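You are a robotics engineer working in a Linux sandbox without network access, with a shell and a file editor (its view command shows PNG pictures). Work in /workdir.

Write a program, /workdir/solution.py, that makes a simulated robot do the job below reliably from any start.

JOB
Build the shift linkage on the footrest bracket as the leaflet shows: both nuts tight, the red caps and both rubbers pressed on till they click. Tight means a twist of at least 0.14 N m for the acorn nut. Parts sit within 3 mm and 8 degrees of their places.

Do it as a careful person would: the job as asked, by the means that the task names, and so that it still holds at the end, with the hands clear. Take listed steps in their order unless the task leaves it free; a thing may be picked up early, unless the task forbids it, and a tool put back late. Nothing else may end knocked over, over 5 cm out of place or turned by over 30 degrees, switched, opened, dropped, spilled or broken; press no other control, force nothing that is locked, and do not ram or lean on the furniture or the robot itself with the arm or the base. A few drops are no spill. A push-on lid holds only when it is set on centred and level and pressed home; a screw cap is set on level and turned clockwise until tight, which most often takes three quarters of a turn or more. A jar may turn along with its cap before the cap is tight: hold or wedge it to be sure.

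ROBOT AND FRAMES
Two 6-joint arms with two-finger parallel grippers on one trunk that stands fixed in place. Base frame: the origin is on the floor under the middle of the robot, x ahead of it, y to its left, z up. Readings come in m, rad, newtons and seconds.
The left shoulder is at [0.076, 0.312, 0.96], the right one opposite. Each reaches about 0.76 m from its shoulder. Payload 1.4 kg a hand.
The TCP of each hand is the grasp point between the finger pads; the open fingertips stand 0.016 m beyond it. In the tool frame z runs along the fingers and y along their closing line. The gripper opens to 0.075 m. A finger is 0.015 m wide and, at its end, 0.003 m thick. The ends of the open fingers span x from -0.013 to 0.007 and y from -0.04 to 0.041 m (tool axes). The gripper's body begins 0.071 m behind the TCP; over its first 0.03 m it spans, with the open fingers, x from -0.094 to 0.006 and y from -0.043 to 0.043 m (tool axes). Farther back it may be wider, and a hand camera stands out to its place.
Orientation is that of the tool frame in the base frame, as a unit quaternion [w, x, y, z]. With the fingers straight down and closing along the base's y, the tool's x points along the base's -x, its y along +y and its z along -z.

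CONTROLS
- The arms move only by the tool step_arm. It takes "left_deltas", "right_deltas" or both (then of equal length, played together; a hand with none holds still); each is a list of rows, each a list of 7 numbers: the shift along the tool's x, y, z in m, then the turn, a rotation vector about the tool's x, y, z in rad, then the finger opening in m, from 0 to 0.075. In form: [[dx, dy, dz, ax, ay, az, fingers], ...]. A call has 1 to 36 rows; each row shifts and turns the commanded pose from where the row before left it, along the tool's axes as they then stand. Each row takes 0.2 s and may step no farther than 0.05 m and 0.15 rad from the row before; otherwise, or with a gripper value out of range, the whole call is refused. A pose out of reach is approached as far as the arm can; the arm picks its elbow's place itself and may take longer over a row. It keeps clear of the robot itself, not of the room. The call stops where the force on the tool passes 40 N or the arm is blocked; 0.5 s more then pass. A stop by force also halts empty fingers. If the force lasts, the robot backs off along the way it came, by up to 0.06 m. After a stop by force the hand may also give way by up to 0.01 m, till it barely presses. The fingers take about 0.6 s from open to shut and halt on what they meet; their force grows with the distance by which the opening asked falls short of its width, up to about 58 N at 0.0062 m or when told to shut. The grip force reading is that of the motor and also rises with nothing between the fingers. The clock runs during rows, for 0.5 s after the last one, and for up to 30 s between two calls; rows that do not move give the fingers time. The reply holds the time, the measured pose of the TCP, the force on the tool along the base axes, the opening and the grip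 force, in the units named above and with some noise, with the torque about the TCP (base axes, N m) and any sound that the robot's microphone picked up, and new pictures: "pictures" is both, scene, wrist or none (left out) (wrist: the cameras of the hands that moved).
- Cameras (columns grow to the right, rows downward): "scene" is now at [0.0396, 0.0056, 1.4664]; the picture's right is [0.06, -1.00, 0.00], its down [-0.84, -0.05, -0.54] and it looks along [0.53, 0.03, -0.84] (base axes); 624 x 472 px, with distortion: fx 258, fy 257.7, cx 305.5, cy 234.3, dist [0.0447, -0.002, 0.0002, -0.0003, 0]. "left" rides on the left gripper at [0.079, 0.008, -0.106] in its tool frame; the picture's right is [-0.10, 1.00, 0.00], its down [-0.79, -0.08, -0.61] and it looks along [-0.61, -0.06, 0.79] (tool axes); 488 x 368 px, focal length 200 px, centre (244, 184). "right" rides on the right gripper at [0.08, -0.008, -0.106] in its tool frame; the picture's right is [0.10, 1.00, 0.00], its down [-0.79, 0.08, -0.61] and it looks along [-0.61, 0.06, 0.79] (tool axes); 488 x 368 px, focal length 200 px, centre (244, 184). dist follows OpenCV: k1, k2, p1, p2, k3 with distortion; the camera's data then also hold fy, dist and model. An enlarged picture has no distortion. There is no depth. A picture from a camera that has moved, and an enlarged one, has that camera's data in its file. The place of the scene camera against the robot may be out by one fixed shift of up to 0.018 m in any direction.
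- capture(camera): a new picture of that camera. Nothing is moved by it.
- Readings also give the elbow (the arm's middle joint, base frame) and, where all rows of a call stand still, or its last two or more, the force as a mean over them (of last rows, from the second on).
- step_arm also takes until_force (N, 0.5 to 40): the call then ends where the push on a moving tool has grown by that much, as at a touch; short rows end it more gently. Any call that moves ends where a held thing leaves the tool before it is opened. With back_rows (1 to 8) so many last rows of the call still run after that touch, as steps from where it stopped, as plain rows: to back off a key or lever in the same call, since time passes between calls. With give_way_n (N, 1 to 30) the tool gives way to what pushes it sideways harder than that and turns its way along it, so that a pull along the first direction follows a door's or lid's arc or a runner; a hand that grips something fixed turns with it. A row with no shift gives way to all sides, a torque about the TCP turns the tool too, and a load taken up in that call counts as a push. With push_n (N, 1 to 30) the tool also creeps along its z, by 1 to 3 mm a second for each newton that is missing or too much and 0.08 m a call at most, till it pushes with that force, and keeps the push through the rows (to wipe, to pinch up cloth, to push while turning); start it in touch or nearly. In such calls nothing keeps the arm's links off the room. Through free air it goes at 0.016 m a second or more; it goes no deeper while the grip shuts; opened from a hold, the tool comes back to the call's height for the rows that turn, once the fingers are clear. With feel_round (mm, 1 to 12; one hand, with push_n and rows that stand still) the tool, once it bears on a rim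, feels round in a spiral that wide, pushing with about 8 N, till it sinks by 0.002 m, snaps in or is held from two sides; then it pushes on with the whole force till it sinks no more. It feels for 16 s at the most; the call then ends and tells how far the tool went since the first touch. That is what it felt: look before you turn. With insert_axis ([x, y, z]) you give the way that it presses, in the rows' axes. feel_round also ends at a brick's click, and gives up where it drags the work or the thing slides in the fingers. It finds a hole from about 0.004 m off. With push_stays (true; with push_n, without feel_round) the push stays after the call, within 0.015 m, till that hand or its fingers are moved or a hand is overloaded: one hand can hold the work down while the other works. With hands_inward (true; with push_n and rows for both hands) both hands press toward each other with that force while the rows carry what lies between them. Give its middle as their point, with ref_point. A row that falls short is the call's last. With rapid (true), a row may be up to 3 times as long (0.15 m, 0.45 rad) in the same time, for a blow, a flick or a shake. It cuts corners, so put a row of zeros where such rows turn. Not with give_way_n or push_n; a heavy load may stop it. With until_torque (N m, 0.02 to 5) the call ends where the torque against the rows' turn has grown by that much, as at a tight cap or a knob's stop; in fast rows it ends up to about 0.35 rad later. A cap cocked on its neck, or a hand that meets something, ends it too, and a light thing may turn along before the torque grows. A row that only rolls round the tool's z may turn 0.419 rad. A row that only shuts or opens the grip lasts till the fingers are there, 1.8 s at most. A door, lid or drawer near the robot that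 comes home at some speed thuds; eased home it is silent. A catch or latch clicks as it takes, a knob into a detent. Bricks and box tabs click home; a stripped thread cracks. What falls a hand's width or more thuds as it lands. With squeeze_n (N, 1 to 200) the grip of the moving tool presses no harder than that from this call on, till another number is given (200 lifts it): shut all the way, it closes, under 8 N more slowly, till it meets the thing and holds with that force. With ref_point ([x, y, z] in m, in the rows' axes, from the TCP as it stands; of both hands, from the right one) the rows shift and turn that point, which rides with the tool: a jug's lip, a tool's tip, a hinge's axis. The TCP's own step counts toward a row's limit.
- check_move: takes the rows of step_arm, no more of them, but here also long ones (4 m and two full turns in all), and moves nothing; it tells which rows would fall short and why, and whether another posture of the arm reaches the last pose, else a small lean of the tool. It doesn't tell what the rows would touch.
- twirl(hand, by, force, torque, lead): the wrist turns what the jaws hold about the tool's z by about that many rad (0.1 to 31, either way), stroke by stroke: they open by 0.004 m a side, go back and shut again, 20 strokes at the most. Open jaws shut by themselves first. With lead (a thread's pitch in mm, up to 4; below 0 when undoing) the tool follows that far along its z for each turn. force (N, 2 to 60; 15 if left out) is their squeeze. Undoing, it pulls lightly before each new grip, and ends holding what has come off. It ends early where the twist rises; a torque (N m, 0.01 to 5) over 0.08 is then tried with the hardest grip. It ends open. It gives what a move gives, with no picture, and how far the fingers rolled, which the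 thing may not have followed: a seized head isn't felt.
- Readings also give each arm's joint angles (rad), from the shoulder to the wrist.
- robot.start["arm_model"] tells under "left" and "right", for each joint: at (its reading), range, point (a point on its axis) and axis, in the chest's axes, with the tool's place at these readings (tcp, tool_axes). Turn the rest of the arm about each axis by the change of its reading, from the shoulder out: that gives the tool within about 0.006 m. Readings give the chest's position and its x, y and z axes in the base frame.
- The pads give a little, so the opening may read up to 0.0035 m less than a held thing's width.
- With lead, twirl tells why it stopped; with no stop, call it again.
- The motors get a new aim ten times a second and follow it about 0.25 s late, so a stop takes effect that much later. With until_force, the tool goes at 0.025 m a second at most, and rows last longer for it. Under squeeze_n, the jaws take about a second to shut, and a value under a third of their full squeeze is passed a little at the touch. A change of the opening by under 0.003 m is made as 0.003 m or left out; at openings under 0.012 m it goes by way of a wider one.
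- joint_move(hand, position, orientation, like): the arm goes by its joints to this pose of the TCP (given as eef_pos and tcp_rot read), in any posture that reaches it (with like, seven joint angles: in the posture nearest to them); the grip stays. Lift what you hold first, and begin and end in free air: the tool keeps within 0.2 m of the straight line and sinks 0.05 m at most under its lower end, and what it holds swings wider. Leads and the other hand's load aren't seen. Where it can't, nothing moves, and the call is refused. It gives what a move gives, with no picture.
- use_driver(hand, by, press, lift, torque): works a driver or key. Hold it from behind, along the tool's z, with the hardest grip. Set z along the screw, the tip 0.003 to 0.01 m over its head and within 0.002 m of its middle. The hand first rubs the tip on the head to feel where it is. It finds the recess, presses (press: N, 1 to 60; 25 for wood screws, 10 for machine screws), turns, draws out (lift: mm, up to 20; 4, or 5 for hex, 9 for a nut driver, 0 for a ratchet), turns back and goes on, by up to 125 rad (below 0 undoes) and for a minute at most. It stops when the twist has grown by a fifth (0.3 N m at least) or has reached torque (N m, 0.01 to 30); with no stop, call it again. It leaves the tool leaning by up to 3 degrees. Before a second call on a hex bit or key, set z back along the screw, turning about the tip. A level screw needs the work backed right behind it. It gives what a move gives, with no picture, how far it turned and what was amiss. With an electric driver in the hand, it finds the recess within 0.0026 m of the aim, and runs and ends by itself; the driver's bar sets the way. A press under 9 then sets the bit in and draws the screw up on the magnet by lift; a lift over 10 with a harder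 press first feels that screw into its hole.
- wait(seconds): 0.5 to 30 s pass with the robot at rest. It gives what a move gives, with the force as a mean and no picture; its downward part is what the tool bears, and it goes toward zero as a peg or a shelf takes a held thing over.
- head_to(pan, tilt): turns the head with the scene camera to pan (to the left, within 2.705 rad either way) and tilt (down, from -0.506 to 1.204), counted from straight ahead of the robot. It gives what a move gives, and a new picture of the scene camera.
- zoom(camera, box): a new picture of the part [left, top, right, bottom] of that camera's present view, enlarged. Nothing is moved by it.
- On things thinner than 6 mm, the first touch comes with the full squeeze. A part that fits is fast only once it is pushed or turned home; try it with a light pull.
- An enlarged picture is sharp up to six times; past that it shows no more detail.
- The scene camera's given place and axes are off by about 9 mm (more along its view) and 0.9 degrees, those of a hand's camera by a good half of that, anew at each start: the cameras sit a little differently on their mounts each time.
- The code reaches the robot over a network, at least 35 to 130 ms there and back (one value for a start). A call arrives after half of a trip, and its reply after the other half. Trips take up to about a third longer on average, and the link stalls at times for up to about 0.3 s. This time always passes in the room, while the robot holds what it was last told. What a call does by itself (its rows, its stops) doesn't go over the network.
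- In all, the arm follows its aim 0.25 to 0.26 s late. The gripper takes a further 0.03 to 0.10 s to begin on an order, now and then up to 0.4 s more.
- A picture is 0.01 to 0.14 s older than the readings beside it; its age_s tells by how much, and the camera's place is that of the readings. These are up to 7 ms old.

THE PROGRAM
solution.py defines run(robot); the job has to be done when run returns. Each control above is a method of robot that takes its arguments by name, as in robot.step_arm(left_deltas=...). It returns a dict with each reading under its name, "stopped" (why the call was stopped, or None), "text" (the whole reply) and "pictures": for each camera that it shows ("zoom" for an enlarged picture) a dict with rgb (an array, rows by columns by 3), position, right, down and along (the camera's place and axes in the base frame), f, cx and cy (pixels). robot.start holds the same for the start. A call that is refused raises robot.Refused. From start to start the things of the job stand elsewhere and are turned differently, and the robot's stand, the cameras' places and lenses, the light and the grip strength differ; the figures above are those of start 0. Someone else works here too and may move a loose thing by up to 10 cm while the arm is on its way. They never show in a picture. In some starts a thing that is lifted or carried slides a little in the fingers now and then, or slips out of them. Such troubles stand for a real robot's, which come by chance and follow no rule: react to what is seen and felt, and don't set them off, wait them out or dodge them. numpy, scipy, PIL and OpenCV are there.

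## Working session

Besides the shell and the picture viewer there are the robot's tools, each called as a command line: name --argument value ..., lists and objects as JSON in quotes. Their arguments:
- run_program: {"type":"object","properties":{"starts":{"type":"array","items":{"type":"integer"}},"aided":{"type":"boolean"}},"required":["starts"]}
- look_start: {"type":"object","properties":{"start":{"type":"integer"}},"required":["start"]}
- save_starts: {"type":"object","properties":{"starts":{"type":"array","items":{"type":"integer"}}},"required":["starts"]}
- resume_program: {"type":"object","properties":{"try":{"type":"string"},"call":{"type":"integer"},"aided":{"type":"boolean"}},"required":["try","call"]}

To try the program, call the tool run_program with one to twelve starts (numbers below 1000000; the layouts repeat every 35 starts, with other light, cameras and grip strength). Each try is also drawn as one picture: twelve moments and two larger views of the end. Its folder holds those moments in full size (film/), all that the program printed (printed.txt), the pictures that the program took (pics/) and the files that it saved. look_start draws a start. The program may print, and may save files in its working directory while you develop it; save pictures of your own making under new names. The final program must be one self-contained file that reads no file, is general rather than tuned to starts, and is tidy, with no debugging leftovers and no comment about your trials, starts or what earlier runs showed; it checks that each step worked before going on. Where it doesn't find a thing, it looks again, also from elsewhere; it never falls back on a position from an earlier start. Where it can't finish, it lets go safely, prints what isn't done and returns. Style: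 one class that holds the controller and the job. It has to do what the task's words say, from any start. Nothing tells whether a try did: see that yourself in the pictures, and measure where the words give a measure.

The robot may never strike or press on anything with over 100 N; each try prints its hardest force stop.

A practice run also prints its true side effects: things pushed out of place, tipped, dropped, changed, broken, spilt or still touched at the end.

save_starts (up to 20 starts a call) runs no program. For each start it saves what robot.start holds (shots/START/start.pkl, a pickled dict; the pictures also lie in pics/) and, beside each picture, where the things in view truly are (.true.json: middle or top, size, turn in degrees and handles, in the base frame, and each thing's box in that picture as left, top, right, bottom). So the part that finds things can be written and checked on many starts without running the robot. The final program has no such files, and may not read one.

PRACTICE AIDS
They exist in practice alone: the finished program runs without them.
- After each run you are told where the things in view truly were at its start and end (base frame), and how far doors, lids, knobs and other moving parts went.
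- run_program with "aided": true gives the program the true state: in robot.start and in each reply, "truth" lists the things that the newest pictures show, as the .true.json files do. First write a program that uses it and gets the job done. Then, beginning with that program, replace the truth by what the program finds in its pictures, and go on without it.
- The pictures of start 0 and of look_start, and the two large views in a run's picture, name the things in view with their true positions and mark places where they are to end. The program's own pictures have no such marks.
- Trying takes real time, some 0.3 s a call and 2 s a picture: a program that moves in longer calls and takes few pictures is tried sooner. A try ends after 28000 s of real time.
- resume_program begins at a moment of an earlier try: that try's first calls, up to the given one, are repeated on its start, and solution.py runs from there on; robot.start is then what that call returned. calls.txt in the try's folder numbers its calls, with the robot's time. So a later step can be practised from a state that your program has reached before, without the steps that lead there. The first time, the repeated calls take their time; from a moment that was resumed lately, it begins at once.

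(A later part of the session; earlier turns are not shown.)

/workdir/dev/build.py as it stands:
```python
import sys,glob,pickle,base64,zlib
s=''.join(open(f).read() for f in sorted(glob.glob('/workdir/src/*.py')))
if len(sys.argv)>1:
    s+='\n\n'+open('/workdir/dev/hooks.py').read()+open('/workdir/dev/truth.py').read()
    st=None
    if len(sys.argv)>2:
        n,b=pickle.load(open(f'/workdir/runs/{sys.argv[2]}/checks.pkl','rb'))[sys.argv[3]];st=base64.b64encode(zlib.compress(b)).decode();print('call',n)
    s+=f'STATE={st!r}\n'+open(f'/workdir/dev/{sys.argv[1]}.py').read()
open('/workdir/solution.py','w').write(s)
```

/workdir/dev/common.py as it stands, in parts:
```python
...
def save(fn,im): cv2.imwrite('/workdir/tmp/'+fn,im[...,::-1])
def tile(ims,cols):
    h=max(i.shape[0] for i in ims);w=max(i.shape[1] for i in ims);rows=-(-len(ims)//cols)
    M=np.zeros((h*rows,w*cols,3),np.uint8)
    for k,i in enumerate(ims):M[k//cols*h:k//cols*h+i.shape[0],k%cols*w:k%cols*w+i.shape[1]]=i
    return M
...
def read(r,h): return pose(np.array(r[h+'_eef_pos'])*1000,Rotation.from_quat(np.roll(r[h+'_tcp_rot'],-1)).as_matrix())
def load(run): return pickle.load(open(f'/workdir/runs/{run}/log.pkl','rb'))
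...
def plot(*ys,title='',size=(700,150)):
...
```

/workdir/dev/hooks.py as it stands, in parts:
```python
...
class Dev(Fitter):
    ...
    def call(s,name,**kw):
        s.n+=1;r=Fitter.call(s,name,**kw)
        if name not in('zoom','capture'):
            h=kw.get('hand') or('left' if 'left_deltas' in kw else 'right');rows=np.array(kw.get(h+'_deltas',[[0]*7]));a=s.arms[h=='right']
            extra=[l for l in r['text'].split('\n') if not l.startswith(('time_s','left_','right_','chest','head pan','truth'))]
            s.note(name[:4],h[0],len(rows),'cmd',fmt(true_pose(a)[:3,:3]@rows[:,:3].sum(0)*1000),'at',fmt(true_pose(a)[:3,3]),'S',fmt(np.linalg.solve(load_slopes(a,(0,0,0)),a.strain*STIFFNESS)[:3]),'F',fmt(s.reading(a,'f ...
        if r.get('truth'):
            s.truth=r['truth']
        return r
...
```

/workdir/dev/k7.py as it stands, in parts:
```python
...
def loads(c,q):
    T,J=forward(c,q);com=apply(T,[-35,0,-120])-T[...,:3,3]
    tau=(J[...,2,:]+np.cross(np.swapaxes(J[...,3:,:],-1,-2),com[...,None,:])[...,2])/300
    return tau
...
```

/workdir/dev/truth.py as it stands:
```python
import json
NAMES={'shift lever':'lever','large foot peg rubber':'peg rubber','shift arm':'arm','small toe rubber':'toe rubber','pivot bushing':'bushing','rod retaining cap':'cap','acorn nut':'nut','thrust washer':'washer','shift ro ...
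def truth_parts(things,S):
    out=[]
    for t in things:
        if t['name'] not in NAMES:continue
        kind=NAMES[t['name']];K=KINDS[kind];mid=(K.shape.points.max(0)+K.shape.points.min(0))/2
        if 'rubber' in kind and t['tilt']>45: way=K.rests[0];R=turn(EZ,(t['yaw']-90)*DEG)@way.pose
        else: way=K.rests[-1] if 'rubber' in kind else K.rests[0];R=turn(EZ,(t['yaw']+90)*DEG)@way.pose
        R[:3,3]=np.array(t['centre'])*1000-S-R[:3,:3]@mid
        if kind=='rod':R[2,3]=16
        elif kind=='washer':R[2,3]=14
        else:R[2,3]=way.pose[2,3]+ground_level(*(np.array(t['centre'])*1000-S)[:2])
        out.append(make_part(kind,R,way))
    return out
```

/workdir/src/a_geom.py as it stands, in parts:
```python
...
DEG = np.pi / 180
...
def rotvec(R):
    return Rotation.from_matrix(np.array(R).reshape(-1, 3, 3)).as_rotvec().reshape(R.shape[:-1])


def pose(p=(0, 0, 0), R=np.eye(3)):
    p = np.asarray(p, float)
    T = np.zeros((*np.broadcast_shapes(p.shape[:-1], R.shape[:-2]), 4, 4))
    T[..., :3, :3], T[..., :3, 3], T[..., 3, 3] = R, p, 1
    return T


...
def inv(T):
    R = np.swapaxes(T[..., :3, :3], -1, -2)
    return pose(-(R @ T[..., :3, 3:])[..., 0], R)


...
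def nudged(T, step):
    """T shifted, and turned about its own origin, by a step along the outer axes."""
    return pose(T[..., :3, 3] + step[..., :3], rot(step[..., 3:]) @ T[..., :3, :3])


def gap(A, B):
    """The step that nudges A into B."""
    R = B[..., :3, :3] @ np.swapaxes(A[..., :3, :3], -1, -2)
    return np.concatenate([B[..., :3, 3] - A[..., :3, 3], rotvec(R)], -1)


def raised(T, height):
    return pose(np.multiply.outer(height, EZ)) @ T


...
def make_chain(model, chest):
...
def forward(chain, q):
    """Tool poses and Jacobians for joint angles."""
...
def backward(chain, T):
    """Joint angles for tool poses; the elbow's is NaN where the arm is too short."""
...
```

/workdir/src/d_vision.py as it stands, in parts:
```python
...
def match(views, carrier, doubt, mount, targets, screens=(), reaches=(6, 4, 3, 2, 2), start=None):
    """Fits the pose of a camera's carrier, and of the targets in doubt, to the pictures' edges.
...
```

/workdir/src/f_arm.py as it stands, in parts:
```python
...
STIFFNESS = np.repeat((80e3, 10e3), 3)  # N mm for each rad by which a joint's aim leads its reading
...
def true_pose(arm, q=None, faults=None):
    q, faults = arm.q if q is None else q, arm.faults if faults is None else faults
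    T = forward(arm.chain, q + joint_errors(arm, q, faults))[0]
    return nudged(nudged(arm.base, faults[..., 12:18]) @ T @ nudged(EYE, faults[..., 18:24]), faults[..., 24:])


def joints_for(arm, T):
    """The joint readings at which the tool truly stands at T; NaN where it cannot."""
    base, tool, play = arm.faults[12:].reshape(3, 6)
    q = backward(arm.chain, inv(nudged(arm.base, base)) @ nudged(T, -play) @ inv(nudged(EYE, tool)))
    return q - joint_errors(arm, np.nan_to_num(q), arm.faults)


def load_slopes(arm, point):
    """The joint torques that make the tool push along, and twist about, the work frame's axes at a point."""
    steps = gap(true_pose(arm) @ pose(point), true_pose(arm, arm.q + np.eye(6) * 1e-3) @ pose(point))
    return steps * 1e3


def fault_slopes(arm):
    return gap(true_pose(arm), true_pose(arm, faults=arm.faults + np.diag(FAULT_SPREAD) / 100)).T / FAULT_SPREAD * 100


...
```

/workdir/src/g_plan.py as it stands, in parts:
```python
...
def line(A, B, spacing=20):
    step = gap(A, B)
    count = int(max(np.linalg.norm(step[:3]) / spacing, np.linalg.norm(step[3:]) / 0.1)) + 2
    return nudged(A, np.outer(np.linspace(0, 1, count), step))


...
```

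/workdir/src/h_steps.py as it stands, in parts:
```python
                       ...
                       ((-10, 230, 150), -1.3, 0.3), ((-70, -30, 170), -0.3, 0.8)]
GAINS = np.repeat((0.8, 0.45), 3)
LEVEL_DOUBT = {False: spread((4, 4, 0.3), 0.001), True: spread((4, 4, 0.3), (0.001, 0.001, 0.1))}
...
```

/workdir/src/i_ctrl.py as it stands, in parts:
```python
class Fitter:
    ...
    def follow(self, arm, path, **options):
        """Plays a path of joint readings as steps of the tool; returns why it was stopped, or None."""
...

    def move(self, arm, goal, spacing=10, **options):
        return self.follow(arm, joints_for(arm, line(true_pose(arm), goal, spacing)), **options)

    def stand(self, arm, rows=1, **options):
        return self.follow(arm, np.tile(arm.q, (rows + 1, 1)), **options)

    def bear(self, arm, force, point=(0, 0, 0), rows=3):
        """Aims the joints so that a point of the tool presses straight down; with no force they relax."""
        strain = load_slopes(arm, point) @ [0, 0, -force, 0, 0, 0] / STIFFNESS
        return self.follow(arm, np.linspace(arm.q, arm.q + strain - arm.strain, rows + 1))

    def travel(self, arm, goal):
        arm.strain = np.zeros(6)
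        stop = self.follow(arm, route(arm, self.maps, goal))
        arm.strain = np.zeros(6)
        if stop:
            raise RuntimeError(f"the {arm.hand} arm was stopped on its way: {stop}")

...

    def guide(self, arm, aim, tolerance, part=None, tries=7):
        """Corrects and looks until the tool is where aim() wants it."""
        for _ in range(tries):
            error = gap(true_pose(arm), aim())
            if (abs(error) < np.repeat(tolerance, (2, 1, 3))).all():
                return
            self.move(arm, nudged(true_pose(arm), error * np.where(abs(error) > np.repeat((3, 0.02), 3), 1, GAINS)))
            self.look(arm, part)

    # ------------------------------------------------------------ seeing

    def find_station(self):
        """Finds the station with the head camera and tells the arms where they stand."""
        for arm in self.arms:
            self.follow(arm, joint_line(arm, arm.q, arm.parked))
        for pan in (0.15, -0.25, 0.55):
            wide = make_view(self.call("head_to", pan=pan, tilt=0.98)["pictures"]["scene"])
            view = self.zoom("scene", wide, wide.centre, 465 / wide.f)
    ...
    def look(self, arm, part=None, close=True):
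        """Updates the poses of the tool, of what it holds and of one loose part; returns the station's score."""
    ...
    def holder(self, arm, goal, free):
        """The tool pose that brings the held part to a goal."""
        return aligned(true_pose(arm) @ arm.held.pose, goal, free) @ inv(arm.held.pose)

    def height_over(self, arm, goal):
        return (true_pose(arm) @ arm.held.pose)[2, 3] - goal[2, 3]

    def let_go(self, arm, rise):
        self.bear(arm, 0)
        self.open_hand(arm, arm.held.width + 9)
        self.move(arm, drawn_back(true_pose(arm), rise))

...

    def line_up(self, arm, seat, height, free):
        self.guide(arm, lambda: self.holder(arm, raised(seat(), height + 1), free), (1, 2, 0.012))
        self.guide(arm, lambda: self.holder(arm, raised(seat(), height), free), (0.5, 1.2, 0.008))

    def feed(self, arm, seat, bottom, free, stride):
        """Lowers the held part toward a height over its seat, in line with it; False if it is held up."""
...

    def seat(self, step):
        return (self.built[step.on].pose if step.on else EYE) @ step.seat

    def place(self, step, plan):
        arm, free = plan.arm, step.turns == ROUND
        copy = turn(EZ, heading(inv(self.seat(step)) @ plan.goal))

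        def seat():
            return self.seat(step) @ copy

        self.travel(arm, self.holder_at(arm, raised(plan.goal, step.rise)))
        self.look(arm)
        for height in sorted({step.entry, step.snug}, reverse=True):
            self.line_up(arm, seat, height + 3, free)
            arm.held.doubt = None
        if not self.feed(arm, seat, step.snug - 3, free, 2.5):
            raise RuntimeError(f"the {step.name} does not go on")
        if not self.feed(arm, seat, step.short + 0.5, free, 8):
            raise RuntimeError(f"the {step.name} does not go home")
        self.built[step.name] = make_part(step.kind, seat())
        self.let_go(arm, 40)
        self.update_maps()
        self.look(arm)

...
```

run_program --starts '[1]' --aided true

```text
start 1: the program ran to its end; ended at 206 s after 254 calls; force stops 0; side effects: sl lever is still touched; picture: runs/015_start1/film.png
truly, at the start (base frame, m): pivot bushing middle [0.385, 0.429, 0.748], turned 31.0 degrees; shift lever middle [0.462, 0.321, 0.768], turned -105.0 degrees; thrust washer middle [0.34, 0.335, 0.759], turned -90.0 degrees; shift arm middle [0.438, -0.101, 0.76], turned 99.0 degrees; shift rod middle [0.535, 0.07, 0.764], turned -90.0 degrees; acorn nut middle [0.421, 0.25, 0.753], turned 61.0 degrees; acorn nut middle [0.354, -0.307, 0.749], turned 111.0 degrees; rod retaining cap middle [0.54, 0.25, 0.751], turned -90.0 degrees; rod retaining cap middle [0.446, -0.184, 0.751], turned 149.0 degrees; small toe rubber middle [0.61, -0.109, 0.75], turned -8.0 degrees; large foot peg rubber middle [0.48, -0.228, 0.76], turned 95.0 degrees; footrest bracket middle [0.415, 0.08, 0.797], turned -90.0 degrees; blue job tray middle [0.44, 0.08, 0.746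], turned -90.0 degrees; washer rest middle [0.34, 0.335, 0.751], turned -90.0 degrees; adjuster nut middle [0.386, -0.38, 0.752], turned -90.0 degrees; rod rest middle [0.535, 0.07, 0.752], turned -90.0 degrees
truly, at the end (base frame, m): pivot bushing middle [0.41, 0.12, 0.778], turned 179.0 degrees; shift lever middle [0.424, 0.11, 0.807], turned -90.0 degrees; shift arm middle [0.438, -0.101, 0.76], turned 99.0 degrees; shift rod middle [0.535, 0.07, 0.764], turned -90.0 degrees; acorn nut middle [0.421, 0.25, 0.753], turned 61.0 degrees; acorn nut middle [0.354, -0.307, 0.749], turned 111.0 degrees; rod retaining cap middle [0.54, 0.25, 0.751], turned -90.0 degrees; rod retaining cap middle [0.446, -0.184, 0.751], turned 149.0 degrees; small toe rubber middle [0.61, -0.109, 0.75], turned -8.0 degrees; large foot peg rubber middle [0.48, -0.228, 0.76], turned 95.0 degrees; footrest bracket middle [0.415, 0.08, 0.797], turned -90.0 degrees; blue job tray middle [0.44, 0.08, 0.746], turned -90.0 degrees; rod rest middle [0.535, 0.07, 0.752], turned -90.0 degrees; lock spring middle [0.387, -0.46, 0.756], turned -90.0 degrees; adjuster nut middle [0.386, -0.38, 0.752], turned -90.0 degrees; release parts board middle [0.423, -0.45, 0.75], turned -90.0 degrees
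157 done bushing
254 the lever does not go on
```

```bash
cd /workdir; cat > dev/lg.py <<'E'
import sys,re
run=sys.argv[1];a=int(sys.argv[2]);b=int(sys.argv[3]) if len(sys.argv)>3 else 10**9
import glob
for l in open(sorted(glob.glob(f'/workdir/runs/{run}*/log.txt'))[0]):
    m=re.match(r' *(\d+) ',l)
    if m and a<=int(m[1])<=b:
        l=re.sub(r' +',' ',l.strip());l=l.replace('-0.0 ','0 ').replace('-0.0]','0]').replace('[0.0 ','[0 ').replace(' 0.0 ',' 0 ').replace(' 0.0]',' 0]')
        if 'T' not in sys.argv[4:]:l=re.sub(r' T \[[^\]]*\]','',l)
        print(l[:260])
E
python3 dev/lg.py 015 135 260
```

```text
135 step l 3 cmd [0.6 0.1 -8.0] at [-5.4 38.8 65.5] S [4.7 -2.5 0.6] F [-0.7 0 0.1] w 16.8/28 left joints allow a turn about the tool's z of: [0.349, -3.84]
137 look sc 0.78/1302 d [-0.3 0 0 0 0 0] held 0.60 slid [0.4 0.1 -0.5 0.2 0.1 0.1] at [-4.9 39.7 43.5] tilt [0.1 0.2] yaw -90.2
138 step l 3 cmd [-0.1 0.1 -8.0] at [-6.0 39.0 56.6] S [3.0 -1.6 -0.1] F [0.4 -0.2 0.7] w 16.8/28 left joints allow a turn about the tool's z of: [0.349, -3.84]
140 look sc 0.79/1243 d [0.1 -0.1 -0.2 0.1 -0.1 0.1] held 0.62 slid [0.4 0.1 -0.5 0.2 0.1 0.1] at [-5.1 39.8 34.5] tilt [0.1 0.3] yaw -90.2
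141 step l 3 cmd [0.1 0 -8.0] at [-5.6 38.6 48.6] S [4.3 -2.8 0.2] F [0 -0.1 -0.1] w 16.8/28 left joints allow a turn about the tool's z of: [0.349, -3.84]
143 look sc 0.78/1243 d [-0.1 0.3 0 0 0.1 0] held 0.79 slid [0.4 0.1 -0.5 0.2 0.1 0.1] at [-5.0 39.8 26.5] tilt [0.3 0.3] yaw -90.2
144 step l 1 cmd [-0.1 0.1 -2.0] at [-5.6 38.7 48.6] S [2.3 -1.4 0] F [0.1 -0.6 2.6] w 16.8/28 left joints allow a turn about the tool's z of: [0.349, -3.84]
146 look sc 0.77/1221 d [-0.1 0.1 -0.1 -0.1 0 0.1] held 0.75 slid [0.4 0.1 -0.5 0.2 0.1 0.1] at [-4.8 39.8 26.5] tilt [0.1 0.1] yaw -90.2
147 step l 1 cmd [-0.2 0.1 -2.0] at [-5.6 38.9 48.3] S [1.8 -0.7 -1.0] F [-0.9 -0.8 4.3] w 16.8/28 left joints allow a turn about the tool's z of: [0.349, -3.84]
149 look sc 0.77/1222 d [-0.1 -0.1 0.2 0 0 0] held 0.75 slid [0.4 0.1 -0.5 0.2 0.1 0.1] at [-4.8 39.8 26.5] tilt [0 0] yaw -90.2
150 step l 1 cmd [-0.2 0.1 -2.0] at [-5.4 39.4 48.2] S [1.2 -0.4 -1.9] F [-0.9 -2.1 6.3] w 16.8/28 left joints allow a turn about the tool's z of: [0.349, -3.84]
152 look sc 0.78/1219 d [-0.2 -0.6 0.3 0 0 -0.1] held 0.74 slid [0.4 0.1 -0.5 0.2 0.1 0.1] at [-4.8 39.9 26.5] tilt [0 0.1] yaw -90.2
153 step l 3 cmd [0.2 -1.2 5.5] at [-5.8 38.4 49.1] S [0.6 -0.4 -2.9] F [0.3 -0.7 1.5] w 16.8/28 left joints allow a turn about the tool's z of: [0.349, -3.84]
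154 step l 2 cmd [0 0 0] at [-5.6 38.6 48.8] S [2.0 -0.9 -0.2] F [-0.4 -1.2 -0.5] w 26.7/0 left joints allow a turn about the tool's z of: [0.349, -3.84]
155 step l 5 cmd [-0.1 -0.2 40.1] at [-8.1 39.8 82.6] S [1.9 -1.0 0.1] F [0.2 -0.1 -1.0] w 26.7/0 left joints allow a turn about the tool's z of: [0.349, -3.84]
157 look sc 0.79/1424 d [0.3 0.3 -0.6 0 -0.2 0] built 0.60
157 done bushing
157 CHECKPOINT bushing
157 STEP lever
158 step l 29 cmd [-403.5 -186.9 172.2] at [-181.1 420.7 259.5] S [0 0 0] F [0.1 0.4 0.5] w 26.7/0 left joints allow a turn about the tool's z of: [1.745, -2.443]
166 PICK lever left cost 0.19 direct from [35.0 254.4 0] z [-1.0 1.4 -9.8] x [-5.6 8.1 1.7] place z [-1.3 1.1 -9.8] x [-7.5 6.3 1.7] open 50.7
167 step l 19 cmd [50.5 -277.2 -217.0] at [33.9 252.7 67.2] S [0 0 0] F [-1.1 1.0 0.3] w 50.8/0 left joints allow a turn about the tool's z of: [1.047, -3.142]
169 look sc 0.69/497 d [0.7 1.1 -1.2 -0.5 -0.1 0] built 0.00 lever 0.62 at [35.2 256.7 0] -15.2
170 step l 2 cmd [1.8 1.2 -16.8] at [38.7 254.4 51.2] S [0 0 0] F [-0.6 0 0.5] w 50.8/0 left joints allow a turn about the tool's z of: [1.047, -3.142]
172 look sc 0.69/513 d [0 0.2 -0.2 0 -0.2 0] built 0.00 lever 0.64 at [35.0 256.7 0] -15.4
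173 step l 3 cmd [-1.8 0.4 -21.9] at [35.9 254.6 28.2] S [-3.8 0.1 -0.7] F [2.1 0.4 0.2] w 50.8/0 left joints allow a turn about the tool's z of: [1.047, -3.142]
175 look sc 0.58/432 d [-0.3 0.6 -0.5 -0.1 -0.1 0.1] built 0.00 lever 0.65 at [35.0 256.7 0] -15.2
176 step l 1 cmd [0.6 -0.1 -8.5] at [35.2 255.2 18.6] S [-2.1 0.3 -0.2] F [-0.6 -0.5 1.4] w 50.8/0 left joints allow a turn about the tool's z of: [1.047, -3.142]
178 look sc 0.59/353 d [0.2 0 0.1 0 0 0] built 0.00 lever 0.67 at [34.9 257.0 0.2] -14.9
179 step l 3 cmd [0 0 0] at [38.3 255.6 19.4] S [-1.0 0 0] F [-2.1 0.4 0.9] w 34.8/40 {'squeeze_n': 45} left joints allow a turn about the tool's z of: [1.047, -3.142]
180 step l 3 cmd [-0.1 -0.3 25.0] at [33.0 256.0 35.2] S [-3.1 0.3 -0.1] F [-0.4 -0.3 -1.8] w 34.8/39 left joints allow a turn about the tool's z of: [1.047, -3.142]
182 look sc 0.65/507 d [0.1 0.3 -0.9 0 -0.1 0.1] built 0.00 held 0.71 slid [0.7 0 0.7 -0.3 0 1.3] at [31.5 258.5 15.2] tilt [0.7 -0.4] yaw -16.6
183 step l 20 cmd [7.3 -216.9 58.9] at [0.3 35.5 103.3] S [0 0 0] F [0.5 -0.1 -0.9] w 34.8/40 left joints allow a turn about the tool's z of: [1.745, -2.269]
185 look sc 0.69/1360 d [0.5 -0.8 0.4 0 -0.1 0] built 0.58 held 0.75 slid [0.9 -0.1 0.6 0.2 0.8 1.6] at [-1.0 36.3 84.7] tilt [-0.1 0] yaw -0.6
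186 step l 3 cmd [-3.8 3.8 -24.9] at [-3.6 38.8 78.9] S [0 0 0] F [-0.1 -0.8 -1.1] w 34.8/40 left joints allow a turn about the tool's z of: [1.745, -2.269]
188 look sc 0.63/1197 d [0.4 -1.9 0.1 0.1 0.3 0] built 0.60 held 0.72 slid [0.7 0.1 0.5 -0.1 0 1.3] at [-4.9 38.6 60.2] tilt [-0.5 0.1] yaw -0.3
189 step l 1 cmd [0 1.1 -0.3] at [-4.2 37.3 76.8] S [3.8 -2.1 0.4] F [0.4 0.6 -0.3] w 34.8/40 left joints allow a turn about the tool's z of: [1.745, -2.269]
191 look sc 0.69/1172 d [-0.6 0.4 -0.1 0 -0.3 0] built 0.64 held 0.69 slid [0.7 0.2 0.4 -0.1 -0.1 1.2] at [-6.5 39.5 57.9] tilt [-0.6 -0.1] yaw 0.0
192 step l 1 cmd [1.3 0.5 1.5] at [-4.4 39.3 77.4] S [2.0 -0.4 0.9] F [-1.2 0.4 -1.9] w 34.8/40 left joints allow a turn about the tool's z of: [1.745, -2.269]
194 look sc 0.72/1186 d [-0.3 -0.3 0 0 -0.1 0] built 0.57 held 0.70 slid [0.7 0.2 0.3 -0.1 -0.1 1.2] at [-6.4 40.8 58.7] tilt [-0.4 0] yaw -0.0
195 step l 1 cmd [1.2 -0.6 0.9] at [-3.1 38.8 78.2] S [12.2 -6.4 2.4] F [-3.5 2.0 -0.6] w 34.8/40 left joints allow a turn about the tool's z of: [1.745, -2.269]
197 look sc 0.72/1173 d [0 -0.5 0.1 0 0 -0.1] built 0.80 held 0.69 slid [0.7 0.2 0.2 -0.1 -0.2 1.2] at [-4.8 40.1 59.6] tilt [-0.5 0.1] yaw -0.1
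198 step l 1 cmd [-0.1 -0.1 -0.7] at [-3.9 38.4 78.0] S [19.1 -10.3 3.3] F [1.2 -1.3 -0.1] w 34.8/40 left joints allow a turn about the tool's z of: [1.745, -2.269]
200 look sc 0.74/1175 d [-0.1 0.1 -0.3 0 0.0 0] built 0.59 held 0.70 slid [0.7 0.2 0.2 -0.2 -0.4 1.1] at [-5.7 40.2 59.0] tilt [-0.3 0.1] yaw 0.1
201 step l 1 cmd [0.7 -0.2 -0.2] at [-4.1 38.3 77.7] S [20.1 -10.8 3.2] F [-2.0 1.5 -0.9] w 34.8/40 left joints allow a turn about the tool's z of: [1.745, -2.269]
203 look sc 0.72/1176 d [0.3 0 0.2 0.1 -0.1 0.1] built 0.61 held 0.71 slid [0.7 0.2 0.2 -0.1 -0.4 1.1] at [-5.6 40.1 59.3] tilt [0 0.2] yaw 0.1
204 step l 1 cmd [0.5 -0.1 -0.4] at [-1.9 38.1 77.1] S [20.6 -11.2 3.2] F [-3.1 1.5 -0.4] w 34.8/40 left joints allow a turn about the tool's z of: [1.745, -2.269]
206 look sc 0.71/1167 d [-0.1 -0.3 0.4 0 -0.1 -0.1] built 0.58 held 0.68 slid [0.7 0.2 0.4 -0.1 -0.1 1.1] at [-3.9 39.5 58.7] tilt [0.3 0.1] yaw 0.1
207 step l 1 cmd [-0.9 0.3 0.1] at [-2.1 37.3 77.8] S [11.0 -6.2 2.2] F [0.4 0.4 -1.1] w 34.8/40 left joints allow a turn about the tool's z of: [1.745, -2.269]
209 look sc 0.69/1173 d [0.3 0.3 -0.4 0 0.3 0.1] built 0.65 held 0.69 slid [0.7 0.2 0.3 -0.1 -0.1 1.1] at [-3.7 39.4 58.7] tilt [0.2 0] yaw 0.1
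210 step l 1 cmd [-1.1 0.4 0.1] at [-5.2 39.4 74.8] S [5.5 -2.6 1.4] F [1.8 0 -0.2] w 34.8/40 left joints allow a turn about the tool's z of: [1.745, -2.269]
212 look sc 0.71/1127 d [-0.1 0.5 0 0 -0.1 0.1] built 0.94 held 0.70 slid [1.1 0.2 -0.1 -0.1 0.3 1.2] at [-7.6 41.9 56.5] tilt [1.1 -0.6] yaw 0.1
213 step l 1 cmd [1.9 -1.3 1.9] at [-4.5 39.3 75.4] S [0.8 -0.2 1.9] F [1.3 -0.4 -1.6] w 34.8/40 left joints allow a turn about the tool's z of: [1.745, -2.269]
215 look sc 0.72/1173 d [0 0.1 0.2 -0.1 0 0] built 0.74 held 0.70 slid [0.9 0.2 0.2 -0.2 -0.1 1.1] at [-6.6 41.3 57.1] tilt [0.3 -0.2] yaw 0.2
216 step l 1 cmd [1.2 -0.9 1.4] at [-3.5 39.0 77.0] S [7.3 -3.8 3.1] F [-1.5 0.3 -1.5] w 34.8/40 left joints allow a turn about the tool's z of: [1.745, -2.269]
218 look sc 0.61/1164 d [0.8 -0.7 0.2 0.1 0.1 -0.1] built 0.49 held 0.70 slid [0.7 0.2 0.4 -0.1 -0.3 1.1] at [-4.6 40.0 58.5] tilt [0.1 0] yaw 0.2
219 step l 2 cmd [-0.1 0 -12.6] at [-0.1 36.2 70.0] S [11.8 -6.5 3.5] F [-1.7 0.5 -0.2] w 34.8/40 left joints allow a turn about the tool's z of: [1.745, -2.269]
221 look sc 0.73/1153 d [-0.3 1.0 -0.2 0 -0.2 0.1] built 0.57 held 0.71 slid [0.7 0.2 0.4 -0.1 -0.3 1.1] at [-2.0 38.8 51.1] tilt [-0.6 0.4] yaw 0.2
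222 step l 1 cmd [-2.3 0.8 -5.1] at [-4.0 39.9 62.5] S [-0.8 0.6 0.2] F [1.9 -0.9 -0.6] w 34.8/40 left joints allow a turn about the tool's z of: [1.745, -2.269]
224 look sc 0.74/1114 d [-0.4 -0.4 -0.5 -0.1 0.1 -0.1] built 0.00 held 0.67 slid [0.7 0.2 0.4 -0.1 -0.3 1.1] at [-6.1 41.1 43.2] tilt [-0.3 0.2] yaw 0.2
225 step l 1 cmd [1.0 -0.9 2.2] at [-5.0 39.4 62.6] S [13.9 -8.0 2.2] F [-0.8 1.8 -1.2] w 34.8/39 left joints allow a turn about the tool's z of: [1.745, -2.269]
227 look sc 0.65/1106 d [0.6 -0.1 0 0 0 0] built 0.00 held 0.71 slid [0.7 0.2 0.4 -0.1 -0.3 1.1] at [-6.2 41.0 43.8] tilt [-0.1 0.2] yaw -0.1
228 step l 1 cmd [1.0 -0.7 1.8] at [-1.6 37.5 65.9] S [26.7 -15.3 4.2] F [-0.7 0.9 -1.4] w 34.8/39 left joints allow a turn about the tool's z of: [1.745, -2.269]
230 look sc 0.74/1103 d [-0.2 0.4 0.2 0 0 0.1] built 0.64 held 0.71 slid [0.7 0.2 0.4 -0.1 -0.3 1.1] at [-3.5 39.6 47.4] tilt [-0.3 0.2] yaw 0.1
231 step l 1 cmd [-1.1 0.2 -1.1] at [-2.0 37.6 66.1] S [18.4 -10.7 2.8] F [-0.8 0.4 -0.9] w 34.8/40 left joints allow a turn about the tool's z of: [1.745, -2.269]
233 look sc 0.74/1108 d [0.1 0.1 -0.1 0 0 0.1] built 0.72 held 0.71 slid [0.7 0.2 0.4 -0.1 -0.3 1.1] at [-3.6 39.4 47.3] tilt [-0.3 0.2] yaw 0.1
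234 step l 1 cmd [-1.0 0.4 -1.0] at [-3.0 38.4 64.4] S [14.6 -8.4 2.0] F [-3.0 1.2 -1.2] w 34.8/40 left joints allow a turn about the tool's z of: [1.745, -2.269]
236 look sc 0.75/1100 d [0 -0.5 0.2 0.1 -0.1 -0.1] built 0.83 held 0.71 slid [0.7 0.2 0.4 -0.1 -0.3 1.1] at [-4.7 39.6 45.8] tilt [-0.2 0.1] yaw 0.1
237 step l 1 cmd [-0.1 0.3 -2.5] at [-2.7 38.5 63.9] S [14.8 -8.8 2.2] F [2.0 -1.8 -1.9] w 34.8/39 left joints allow a turn about the tool's z of: [1.745, -2.269]
239 look sc 0.74/1081 d [-0.6 -0.5 -0.4 -0.1 0.1 0] built 0.86 held 0.70 slid [0.7 0.2 0.4 -0.1 -0.3 1.1] at [-5.1 39.8 44.8] tilt [-0.1 0] yaw 0.1
240 step l 1 cmd [0.1 0.2 -2.5] at [-4.0 36.9 61.2] S [13.9 -8.3 1.4] F [-0.3 0.2 0.7] w 34.8/39 left joints allow a turn about the tool's z of: [1.745, -2.269]
242 look sc 0.74/1100 d [1.0 0.9 0.5 0 0 0] built 0.79 held 0.69 slid [0.7 0.2 0.4 -0.1 -0.3 1.1] at [-4.7 39.6 42.9] tilt [-0.2 0.1] yaw -0.0
243 step l 1 cmd [-0.2 0.3 -2.5] at [-3.5 38.9 59.3] S [16.1 -8.8 1.4] F [-2.8 0.9 -0.9] w 34.8/40 left joints allow a turn about the tool's z of: [1.745, -2.269]
245 look sc 0.73/1098 d [-0.4 -0.4 -0.3 0.1 0 0] built 0.00 held 0.70 slid [0.7 0.2 0.4 -0.1 -0.3 1.1] at [-5.8 40.2 40.3] tilt [0.1 0] yaw -0.0
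246 step l 1 cmd [0.6 -0.1 -2.3] at [-3.5 38.6 59.2] S [16.8 -9.5 1.4] F [0.7 0.1 0.1] w 34.8/40 left joints allow a turn about the tool's z of: [1.745, -2.269]
248 look sc 0.73/1096 d [-0.3 -0.2 -0.1 -0.1 0 0] built 0.00 held 0.69 slid [0.7 0.2 0.4 -0.1 -0.3 1.1] at [-5.7 40.1 40.3] tilt [0.2 -0.1] yaw 0.1
249 step l 1 cmd [0.5 0 -2.3] at [-3.9 38.5 58.8] S [12.7 -7.2 0.2] F [-1.1 1.0 0.5] w 34.8/40 left joints allow a turn about the tool's z of: [1.745, -2.269]
251 look sc 0.73/1096 d [0.2 -0.1 0.1 0 -0.1 0] built 0.00 held 0.67 slid [0.7 0.2 0.4 -0.1 -0.3 1.1] at [-5.6 40.1 40.1] tilt [0.2 -0.1] yaw 0.1
252 step l 1 cmd [0.5 0 -2.1] at [-3.5 38.3 58.8] S [10.3 -5.7 -0.7] F [-0.3 -0.7 2.1] w 34.8/40 left joints allow a turn about the tool's z of: [1.745, -2.269]
254 look sc 0.74/1088 d [-0.2 0.1 0 0 0 0] built 0.00 held 0.68 slid [0.7 0.2 0.4 -0.1 -0.3 1.1] at [-5.7 40.1 40.0] tilt [0.2 -0.1] yaw 0.1
254 the lever does not go on
```

```bash
cd /workdir; sed -i "s/'chest','head pan','truth'/'chest','head pan','left joints','right joints','truth'/" dev/hooks.py; cat src/a_geom.py > solution.py; cat >> solution.py <<'E'
import pickle
def run(robot):
    S=robot.start
    ch=pickle.loads(CH)
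    def rd(r):return backward(ch,pose(np.array(r['left_eef_pos'])*1000,Rotation.from_quat(np.roll(r['left_tcp_rot'],-1)).as_matrix()))
    q=rd(S);c=q.copy();log=[]
    def go(tag,path):
        nonlocal c,q
        P=forward(ch,np.vstack([c,path]))[0];st=inv(P[:-1])@P[1:]
        r=robot.step_arm(left_deltas=np.c_[st[:,:3,3]/1000,rotvec(st[:,:3,:3]),np.zeros(len(st))].tolist())
        c=path[-1];q=rd(r);log.append((tag,c,q,r['left_ft_force'],r['left_torque']))
    c0=c.copy();g=np.random.default_rng(0)
    step=np.array([.06,.06,.06,.2,.2,.2])*DEG
    for k in list(range(1,11))+list(range(9,-11,-1))+list(range(-9,1)):go('ramp',(c0+k*step)[None])
    for k in range(4):go('still',c[None])
    for name,pat in(('plain',[0]),('d1',[1,-.75,.55,-.4,.25,-.12,0]),('d2',[1,1,-.7,-.7,.45,.45,-.25,-.25,.1,0]),('side',[1,1,.6,.3,.1,0])):
        for k in range(14):
            t=c0+g.normal(size=6)*step*3
            go(name,t+np.outer(pat,step*10))
    pickle.dump(log,open('log.pkl','wb'))
E
python3 - <<'E'
exec(open('/workdir/dev/common.py').read())
S=pickle.load(open('shots/1/start.pkl','rb'))
ch=make_chain(S['arm_model']['left'],np.array(S['chest position']))
open('solution.py','a').write(f'CH={pickle.dumps(ch)!r}\n')
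E
```

```text
(no output)
```

resume_program --try "015_start1" --call 185

```text
start 1: the program ran to its end; ended at 315 s after 100 calls; force stops 0; side effects: sl lever is still touched; picture: runs/016_start1/film.png
truly, at the start (base frame, m): pivot bushing middle [0.385, 0.429, 0.748], turned 31.0 degrees; shift lever middle [0.462, 0.321, 0.768], turned -105.0 degrees; thrust washer middle [0.34, 0.335, 0.759], turned -90.0 degrees; shift arm middle [0.438, -0.101, 0.76], turned 99.0 degrees; shift rod middle [0.535, 0.07, 0.764], turned -90.0 degrees; acorn nut middle [0.421, 0.25, 0.753], turned 61.0 degrees; acorn nut middle [0.354, -0.307, 0.749], turned 111.0 degrees; rod retaining cap middle [0.54, 0.25, 0.751], turned -90.0 degrees; rod retaining cap middle [0.446, -0.184, 0.751], turned 149.0 degrees; small toe rubber middle [0.61, -0.109, 0.75], turned -8.0 degrees; large foot peg rubber middle [0.48, -0.228, 0.76], turned 95.0 degrees; footrest bracket middle [0.415, 0.08, 0.797], turned -90.0 degrees; blue job tray middle [0.44, 0.08, 0.746], turned -90.0 degrees; washer rest middle [0.34, 0.335, 0.751], turned -90.0 degrees; adjuster nut middle [0.386, -0.38, 0.752], turned -90.0 degrees; rod rest middle [0.535, 0.07, 0.752], turned -90.0 degrees
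truly, at the end (base frame, m): pivot bushing middle [0.41, 0.12, 0.778], turned 179.0 degrees; shift lever middle [0.425, 0.108, 0.846], turned -90.0 degrees; thrust washer middle [0.34, 0.335, 0.759], turned -90.0 degrees; shift arm middle [0.438, -0.101, 0.76], turned 99.0 degrees; shift rod middle [0.535, 0.07, 0.764], turned -90.0 degrees; acorn nut middle [0.421, 0.25, 0.753], turned 61.0 degrees; acorn nut middle [0.354, -0.307, 0.749], turned 111.0 degrees; rod retaining cap middle [0.446, -0.184, 0.751], turned 149.0 degrees; small toe rubber middle [0.61, -0.109, 0.75], turned -8.0 degrees; large foot peg rubber middle [0.48, -0.228, 0.76], turned 95.0 degrees; footrest bracket middle [0.415, 0.08, 0.797], turned -90.0 degrees; blue job tray middle [0.44, 0.08, 0.746], turned -90.0 degrees; rod rest middle [0.535, 0.07, 0.752], turned -90.0 degrees; washer rest middle [0.34, 0.335, 0.751], turned -90.0 degrees; lock spring middle [0.387, -0.46, 0.756], turned -90.0 degrees; adjuster nut middle [0.386, -0.38, 0.752], turned -90.0 degrees
```

```bash
cd /workdir; cat > dev/p2.py <<'E'
exec(open('/workdir/dev/common.py').read())
L=load(sys.argv[1]);S=pickle.load(open('shots/1/start.pkl','rb'))
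ch=make_chain(S['arm_model']['left'],np.array(S['chest position']))
tags=np.array([l[0] for l in L]);C=np.array([l[1] for l in L]);Q=np.array([l[2] for l in L])
E=gap(forward(ch,C)[0],forward(ch,Q)[0])/[1,1,1,DEG,DEG,DEG]
for t in dict.fromkeys(tags):
    m=tags==t;print(t,'joint mean',((Q-C)[m]/DEG).mean(0),'sd',((Q-C)[m]/DEG).std(0),'tool sd',E[m].std(0))
save('a.png',tile([plot((C[:,j]-C[0,j])/DEG,(Q[:,j]-C[0,j])/DEG,title=f'q{j}',size=(1000,140)) for j in range(6)],1))
E
python3 dev/p2.py 016_start1
```

```text
ramp joint mean [ 0.03  0.21  0.78 -0.47 -0.12  0.23] sd [0.11 0.18 0.33 0.29 0.26 0.25] tool sd [1.09 0.73 1.31 0.41 0.18 0.17]
still joint mean [ 0.02 -0.07  0.9  -0.63 -0.27  0.11] sd [0.   0.01 0.01 0.01 0.   0.  ] tool sd [0.   0.04 0.   0.   0.   0.  ]
plain joint mean [-0.03 -0.    0.88 -0.54 -0.18  0.15] sd [0.14 0.21 0.32 0.29 0.15 0.19] tool sd [0.89 1.21 1.08 0.18 0.21 0.17]
d1 joint mean [-0.01  0.14  0.93 -0.5  -0.12  0.16] sd [0.06 0.08 0.29 0.18 0.07 0.1 ] tool sd [0.69 0.45 0.95 0.1  0.12 0.11]
d2 joint mean [-0.12  0.06  1.1  -0.58 -0.22  0.02] sd [0.07 0.17 0.34 0.23 0.09 0.11] tool sd [0.7  0.67 1.24 0.1  0.18 0.12]
side joint mean [-0.02  0.12  1.63 -0.68  0.08  0.28] sd [0.08 0.17 0.33 0.24 0.14 0.1 ] tool sd [0.83 0.55 0.77 0.17 0.21 0.12]
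```

View /workdir/tmp/a.png

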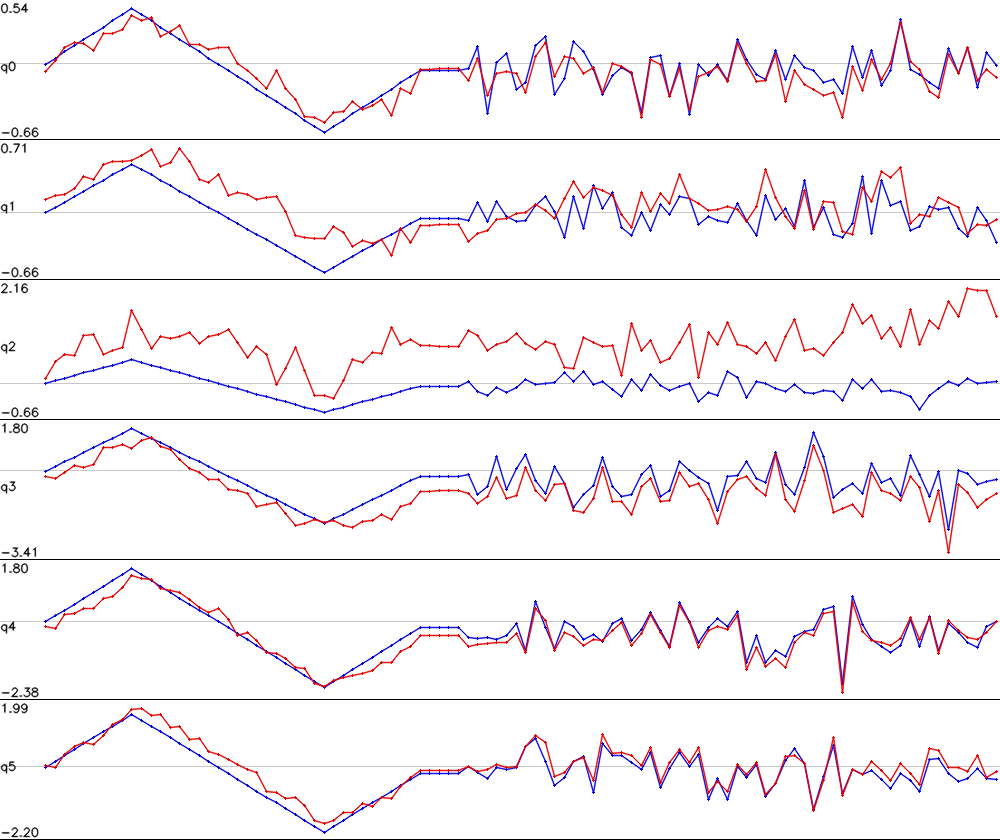

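```bash
cd /workdir; python3 - <<'E'
p='/workdir/src/i_ctrl.py';s=open(p).read()
a=s.index('    def move(');b=s.index('    def stand(')
s=s[:a]+'''    def move(self, arm, goal, spacing=10, push=0, point=(0, 0, 0)):
        """Goes straight to a pose, and presses down at a point of the tool by push newtons more."""
        path = joints_for(arm, line(true_pose(arm), goal, spacing))
        return self.follow(arm, path + np.linspace(0, strain_for(arm, push, point), len(path)))

'''+s[b:]
a=s.index('    def bear(');b=s.index('    def travel(')
s=s[:a]+'''    def relax(self, arm):
        """Takes back what the joints' aims have run ahead while the tool was held up."""
        self.follow(arm, np.linspace(arm.q, arm.q - arm.strain, 4))

'''+s[b:]
s=s.replace("self.bear(arm, 0)","self.relax(arm)")
a=s.index('    def guide(');b=s.index('    # ------------------------------------------------------------ seeing')
s=s[:a]+'''    def settle(self, arm, goal, tolerance):
        """Corrects by the joint readings until the tool is near a goal; True if it was there already."""
        for count in range(6):
            error = gap(true_pose(arm), goal)
            if (abs(error) < np.repeat(tolerance, (2, 1, 3))).all():
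                return count == 0
            self.move(arm, nudged(true_pose(arm), error * np.where(abs(error) > np.repeat((3, 0.02), 3), 1, GAINS)))
        return False

    def guide(self, arm, aim, tolerance, part=None):
        """Corrects and looks until the tool is where aim() wants it."""
        for _ in range(4):
            if self.settle(arm, aim(), tolerance):
                return
            self.look(arm, part)

'''+s[b:]
a=s.index('    def line_up(');b=s.index('    def seat(')
s=s[:a]+'''    def feed(self, arm, seat, bottom, free, stride, forces, watch):
        """Lowers the held part toward a height over its seat, in line with it; False if it is held up.

        Where it is held up, the push grows in steps of forces[0] to forces[1].
        """
        height, force = self.height_over(arm, seat()), 0
        while height > bottom and force < forces[1]:
            drop, push = (0, forces[0]) if force > 2 else (np.clip(height - bottom + 1, 2, stride), 0)
            error = gap(true_pose(arm), self.holder(arm, raised(seat(), height), free)) * GAINS
            self.move(arm, nudged(raised(true_pose(arm), -drop), error), 3, push, arm.held.pose[:3, 3])
            if watch:
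                self.look(arm)
            before, height = height, self.height_over(arm, seat())
            force = max(0, force + push + SPRING * (drop - before + height))
        return height <= bottom

'''+s[b:]
a=s.index('        for height in sorted({step.entry');b=s.index('        self.built[step.name] = make_part')
s=s[:a]+'''        for height in sorted({step.entry, step.snug}, reverse=True):
            self.guide(arm, lambda: self.holder(arm, raised(seat(), height + 3.5), free), (1, 1.5, 0.01))
            arm.held.doubt = None
        if not self.feed(arm, seat, step.snug - 3, free, 2.5, (1, 12), True):
            raise RuntimeError(f"the {step.name} does not go on")
        self.feed(arm, seat, step.short or -1, free, 6, (3, 14), False)
        self.look(arm)
        if self.height_over(arm, seat()) > step.short + 2:
            raise RuntimeError(f"the {step.name} does not go home")
'''+s[b:]
open(p,'w').write(s)
p='/workdir/src/f_arm.py';s=open(p).read()
s=s.replace('''def fault_slopes(arm):''','''def strain_for(arm, force, point):
    return load_slopes(arm, point)[:, 2] * -force / STIFFNESS


def fault_slopes(arm):''')
open(p,'w').write(s)
p='/workdir/src/h_steps.py';s=open(p).read()
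s=s.replace("GAINS = np.repeat((0.8, 0.45), 3)","GAINS = np.repeat((0.65, 0.45), 3)\nSPRING = 0.5  # N for each mm by which the tool is aimed into what it touches")
open(p,'w').write(s)
E
sed -i "s/'S',fmt(np.linalg.solve(load_slopes(a,(0,0,0)),a.strain\*STIFFNESS)\[:3\]),//" dev/hooks.py
python3 dev/build.py r1 015_start1 bushing && python3 -c "import solution"
```

```text
call 157
```

resume_program --try "015_start1" --call 157 --aided true

```text
start 1: the program ran to its end; ended at 202 s after 69 calls; force stops 0; side effects: sl lever is still touched; picture: runs/017_start1/film.png
truly, at the start (base frame, m): pivot bushing middle [0.385, 0.429, 0.748], turned 31.0 degrees; shift lever middle [0.462, 0.321, 0.768], turned -105.0 degrees; thrust washer middle [0.34, 0.335, 0.759], turned -90.0 degrees; shift arm middle [0.438, -0.101, 0.76], turned 99.0 degrees; shift rod middle [0.535, 0.07, 0.764], turned -90.0 degrees; acorn nut middle [0.421, 0.25, 0.753], turned 61.0 degrees; acorn nut middle [0.354, -0.307, 0.749], turned 111.0 degrees; rod retaining cap middle [0.54, 0.25, 0.751], turned -90.0 degrees; rod retaining cap middle [0.446, -0.184, 0.751], turned 149.0 degrees; small toe rubber middle [0.61, -0.109, 0.75], turned -8.0 degrees; large foot peg rubber middle [0.48, -0.228, 0.76], turned 95.0 degrees; footrest bracket middle [0.415, 0.08, 0.797], turned -90.0 degrees; blue job tray middle [0.44, 0.08, 0.746], turned -90.0 degrees; washer rest middle [0.34, 0.335, 0.751], turned -90.0 degrees; adjuster nut middle [0.386, -0.38, 0.752], turned -90.0 degrees; rod rest middle [0.535, 0.07, 0.752], turned -90.0 degrees
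truly, at the end (base frame, m): pivot bushing middle [0.41, 0.12, 0.778], turned 179.0 degrees; shift lever middle [0.424, 0.11, 0.804], turned -90.0 degrees; shift arm middle [0.438, -0.101, 0.76], turned 99.0 degrees; shift rod middle [0.535, 0.07, 0.764], turned -90.0 degrees; acorn nut middle [0.421, 0.25, 0.753], turned 61.0 degrees; acorn nut middle [0.354, -0.307, 0.749], turned 111.0 degrees; rod retaining cap middle [0.54, 0.25, 0.751], turned -90.0 degrees; rod retaining cap middle [0.446, -0.184, 0.751], turned 149.0 degrees; small toe rubber middle [0.61, -0.109, 0.75], turned -8.0 degrees; large foot peg rubber middle [0.48, -0.228, 0.76], turned 95.0 degrees; footrest bracket middle [0.415, 0.08, 0.797], turned -90.0 degrees; blue job tray middle [0.44, 0.08, 0.746], turned -90.0 degrees; rod rest middle [0.535, 0.07, 0.752], turned -90.0 degrees; lock spring middle [0.387, -0.46, 0.756], turned -90.0 degrees; adjuster nut middle [0.386, -0.38, 0.752], turned -90.0 degrees; release parts board middle [0.423, -0.45, 0.75], turned -90.0 degrees
226 the lever does not go home
```

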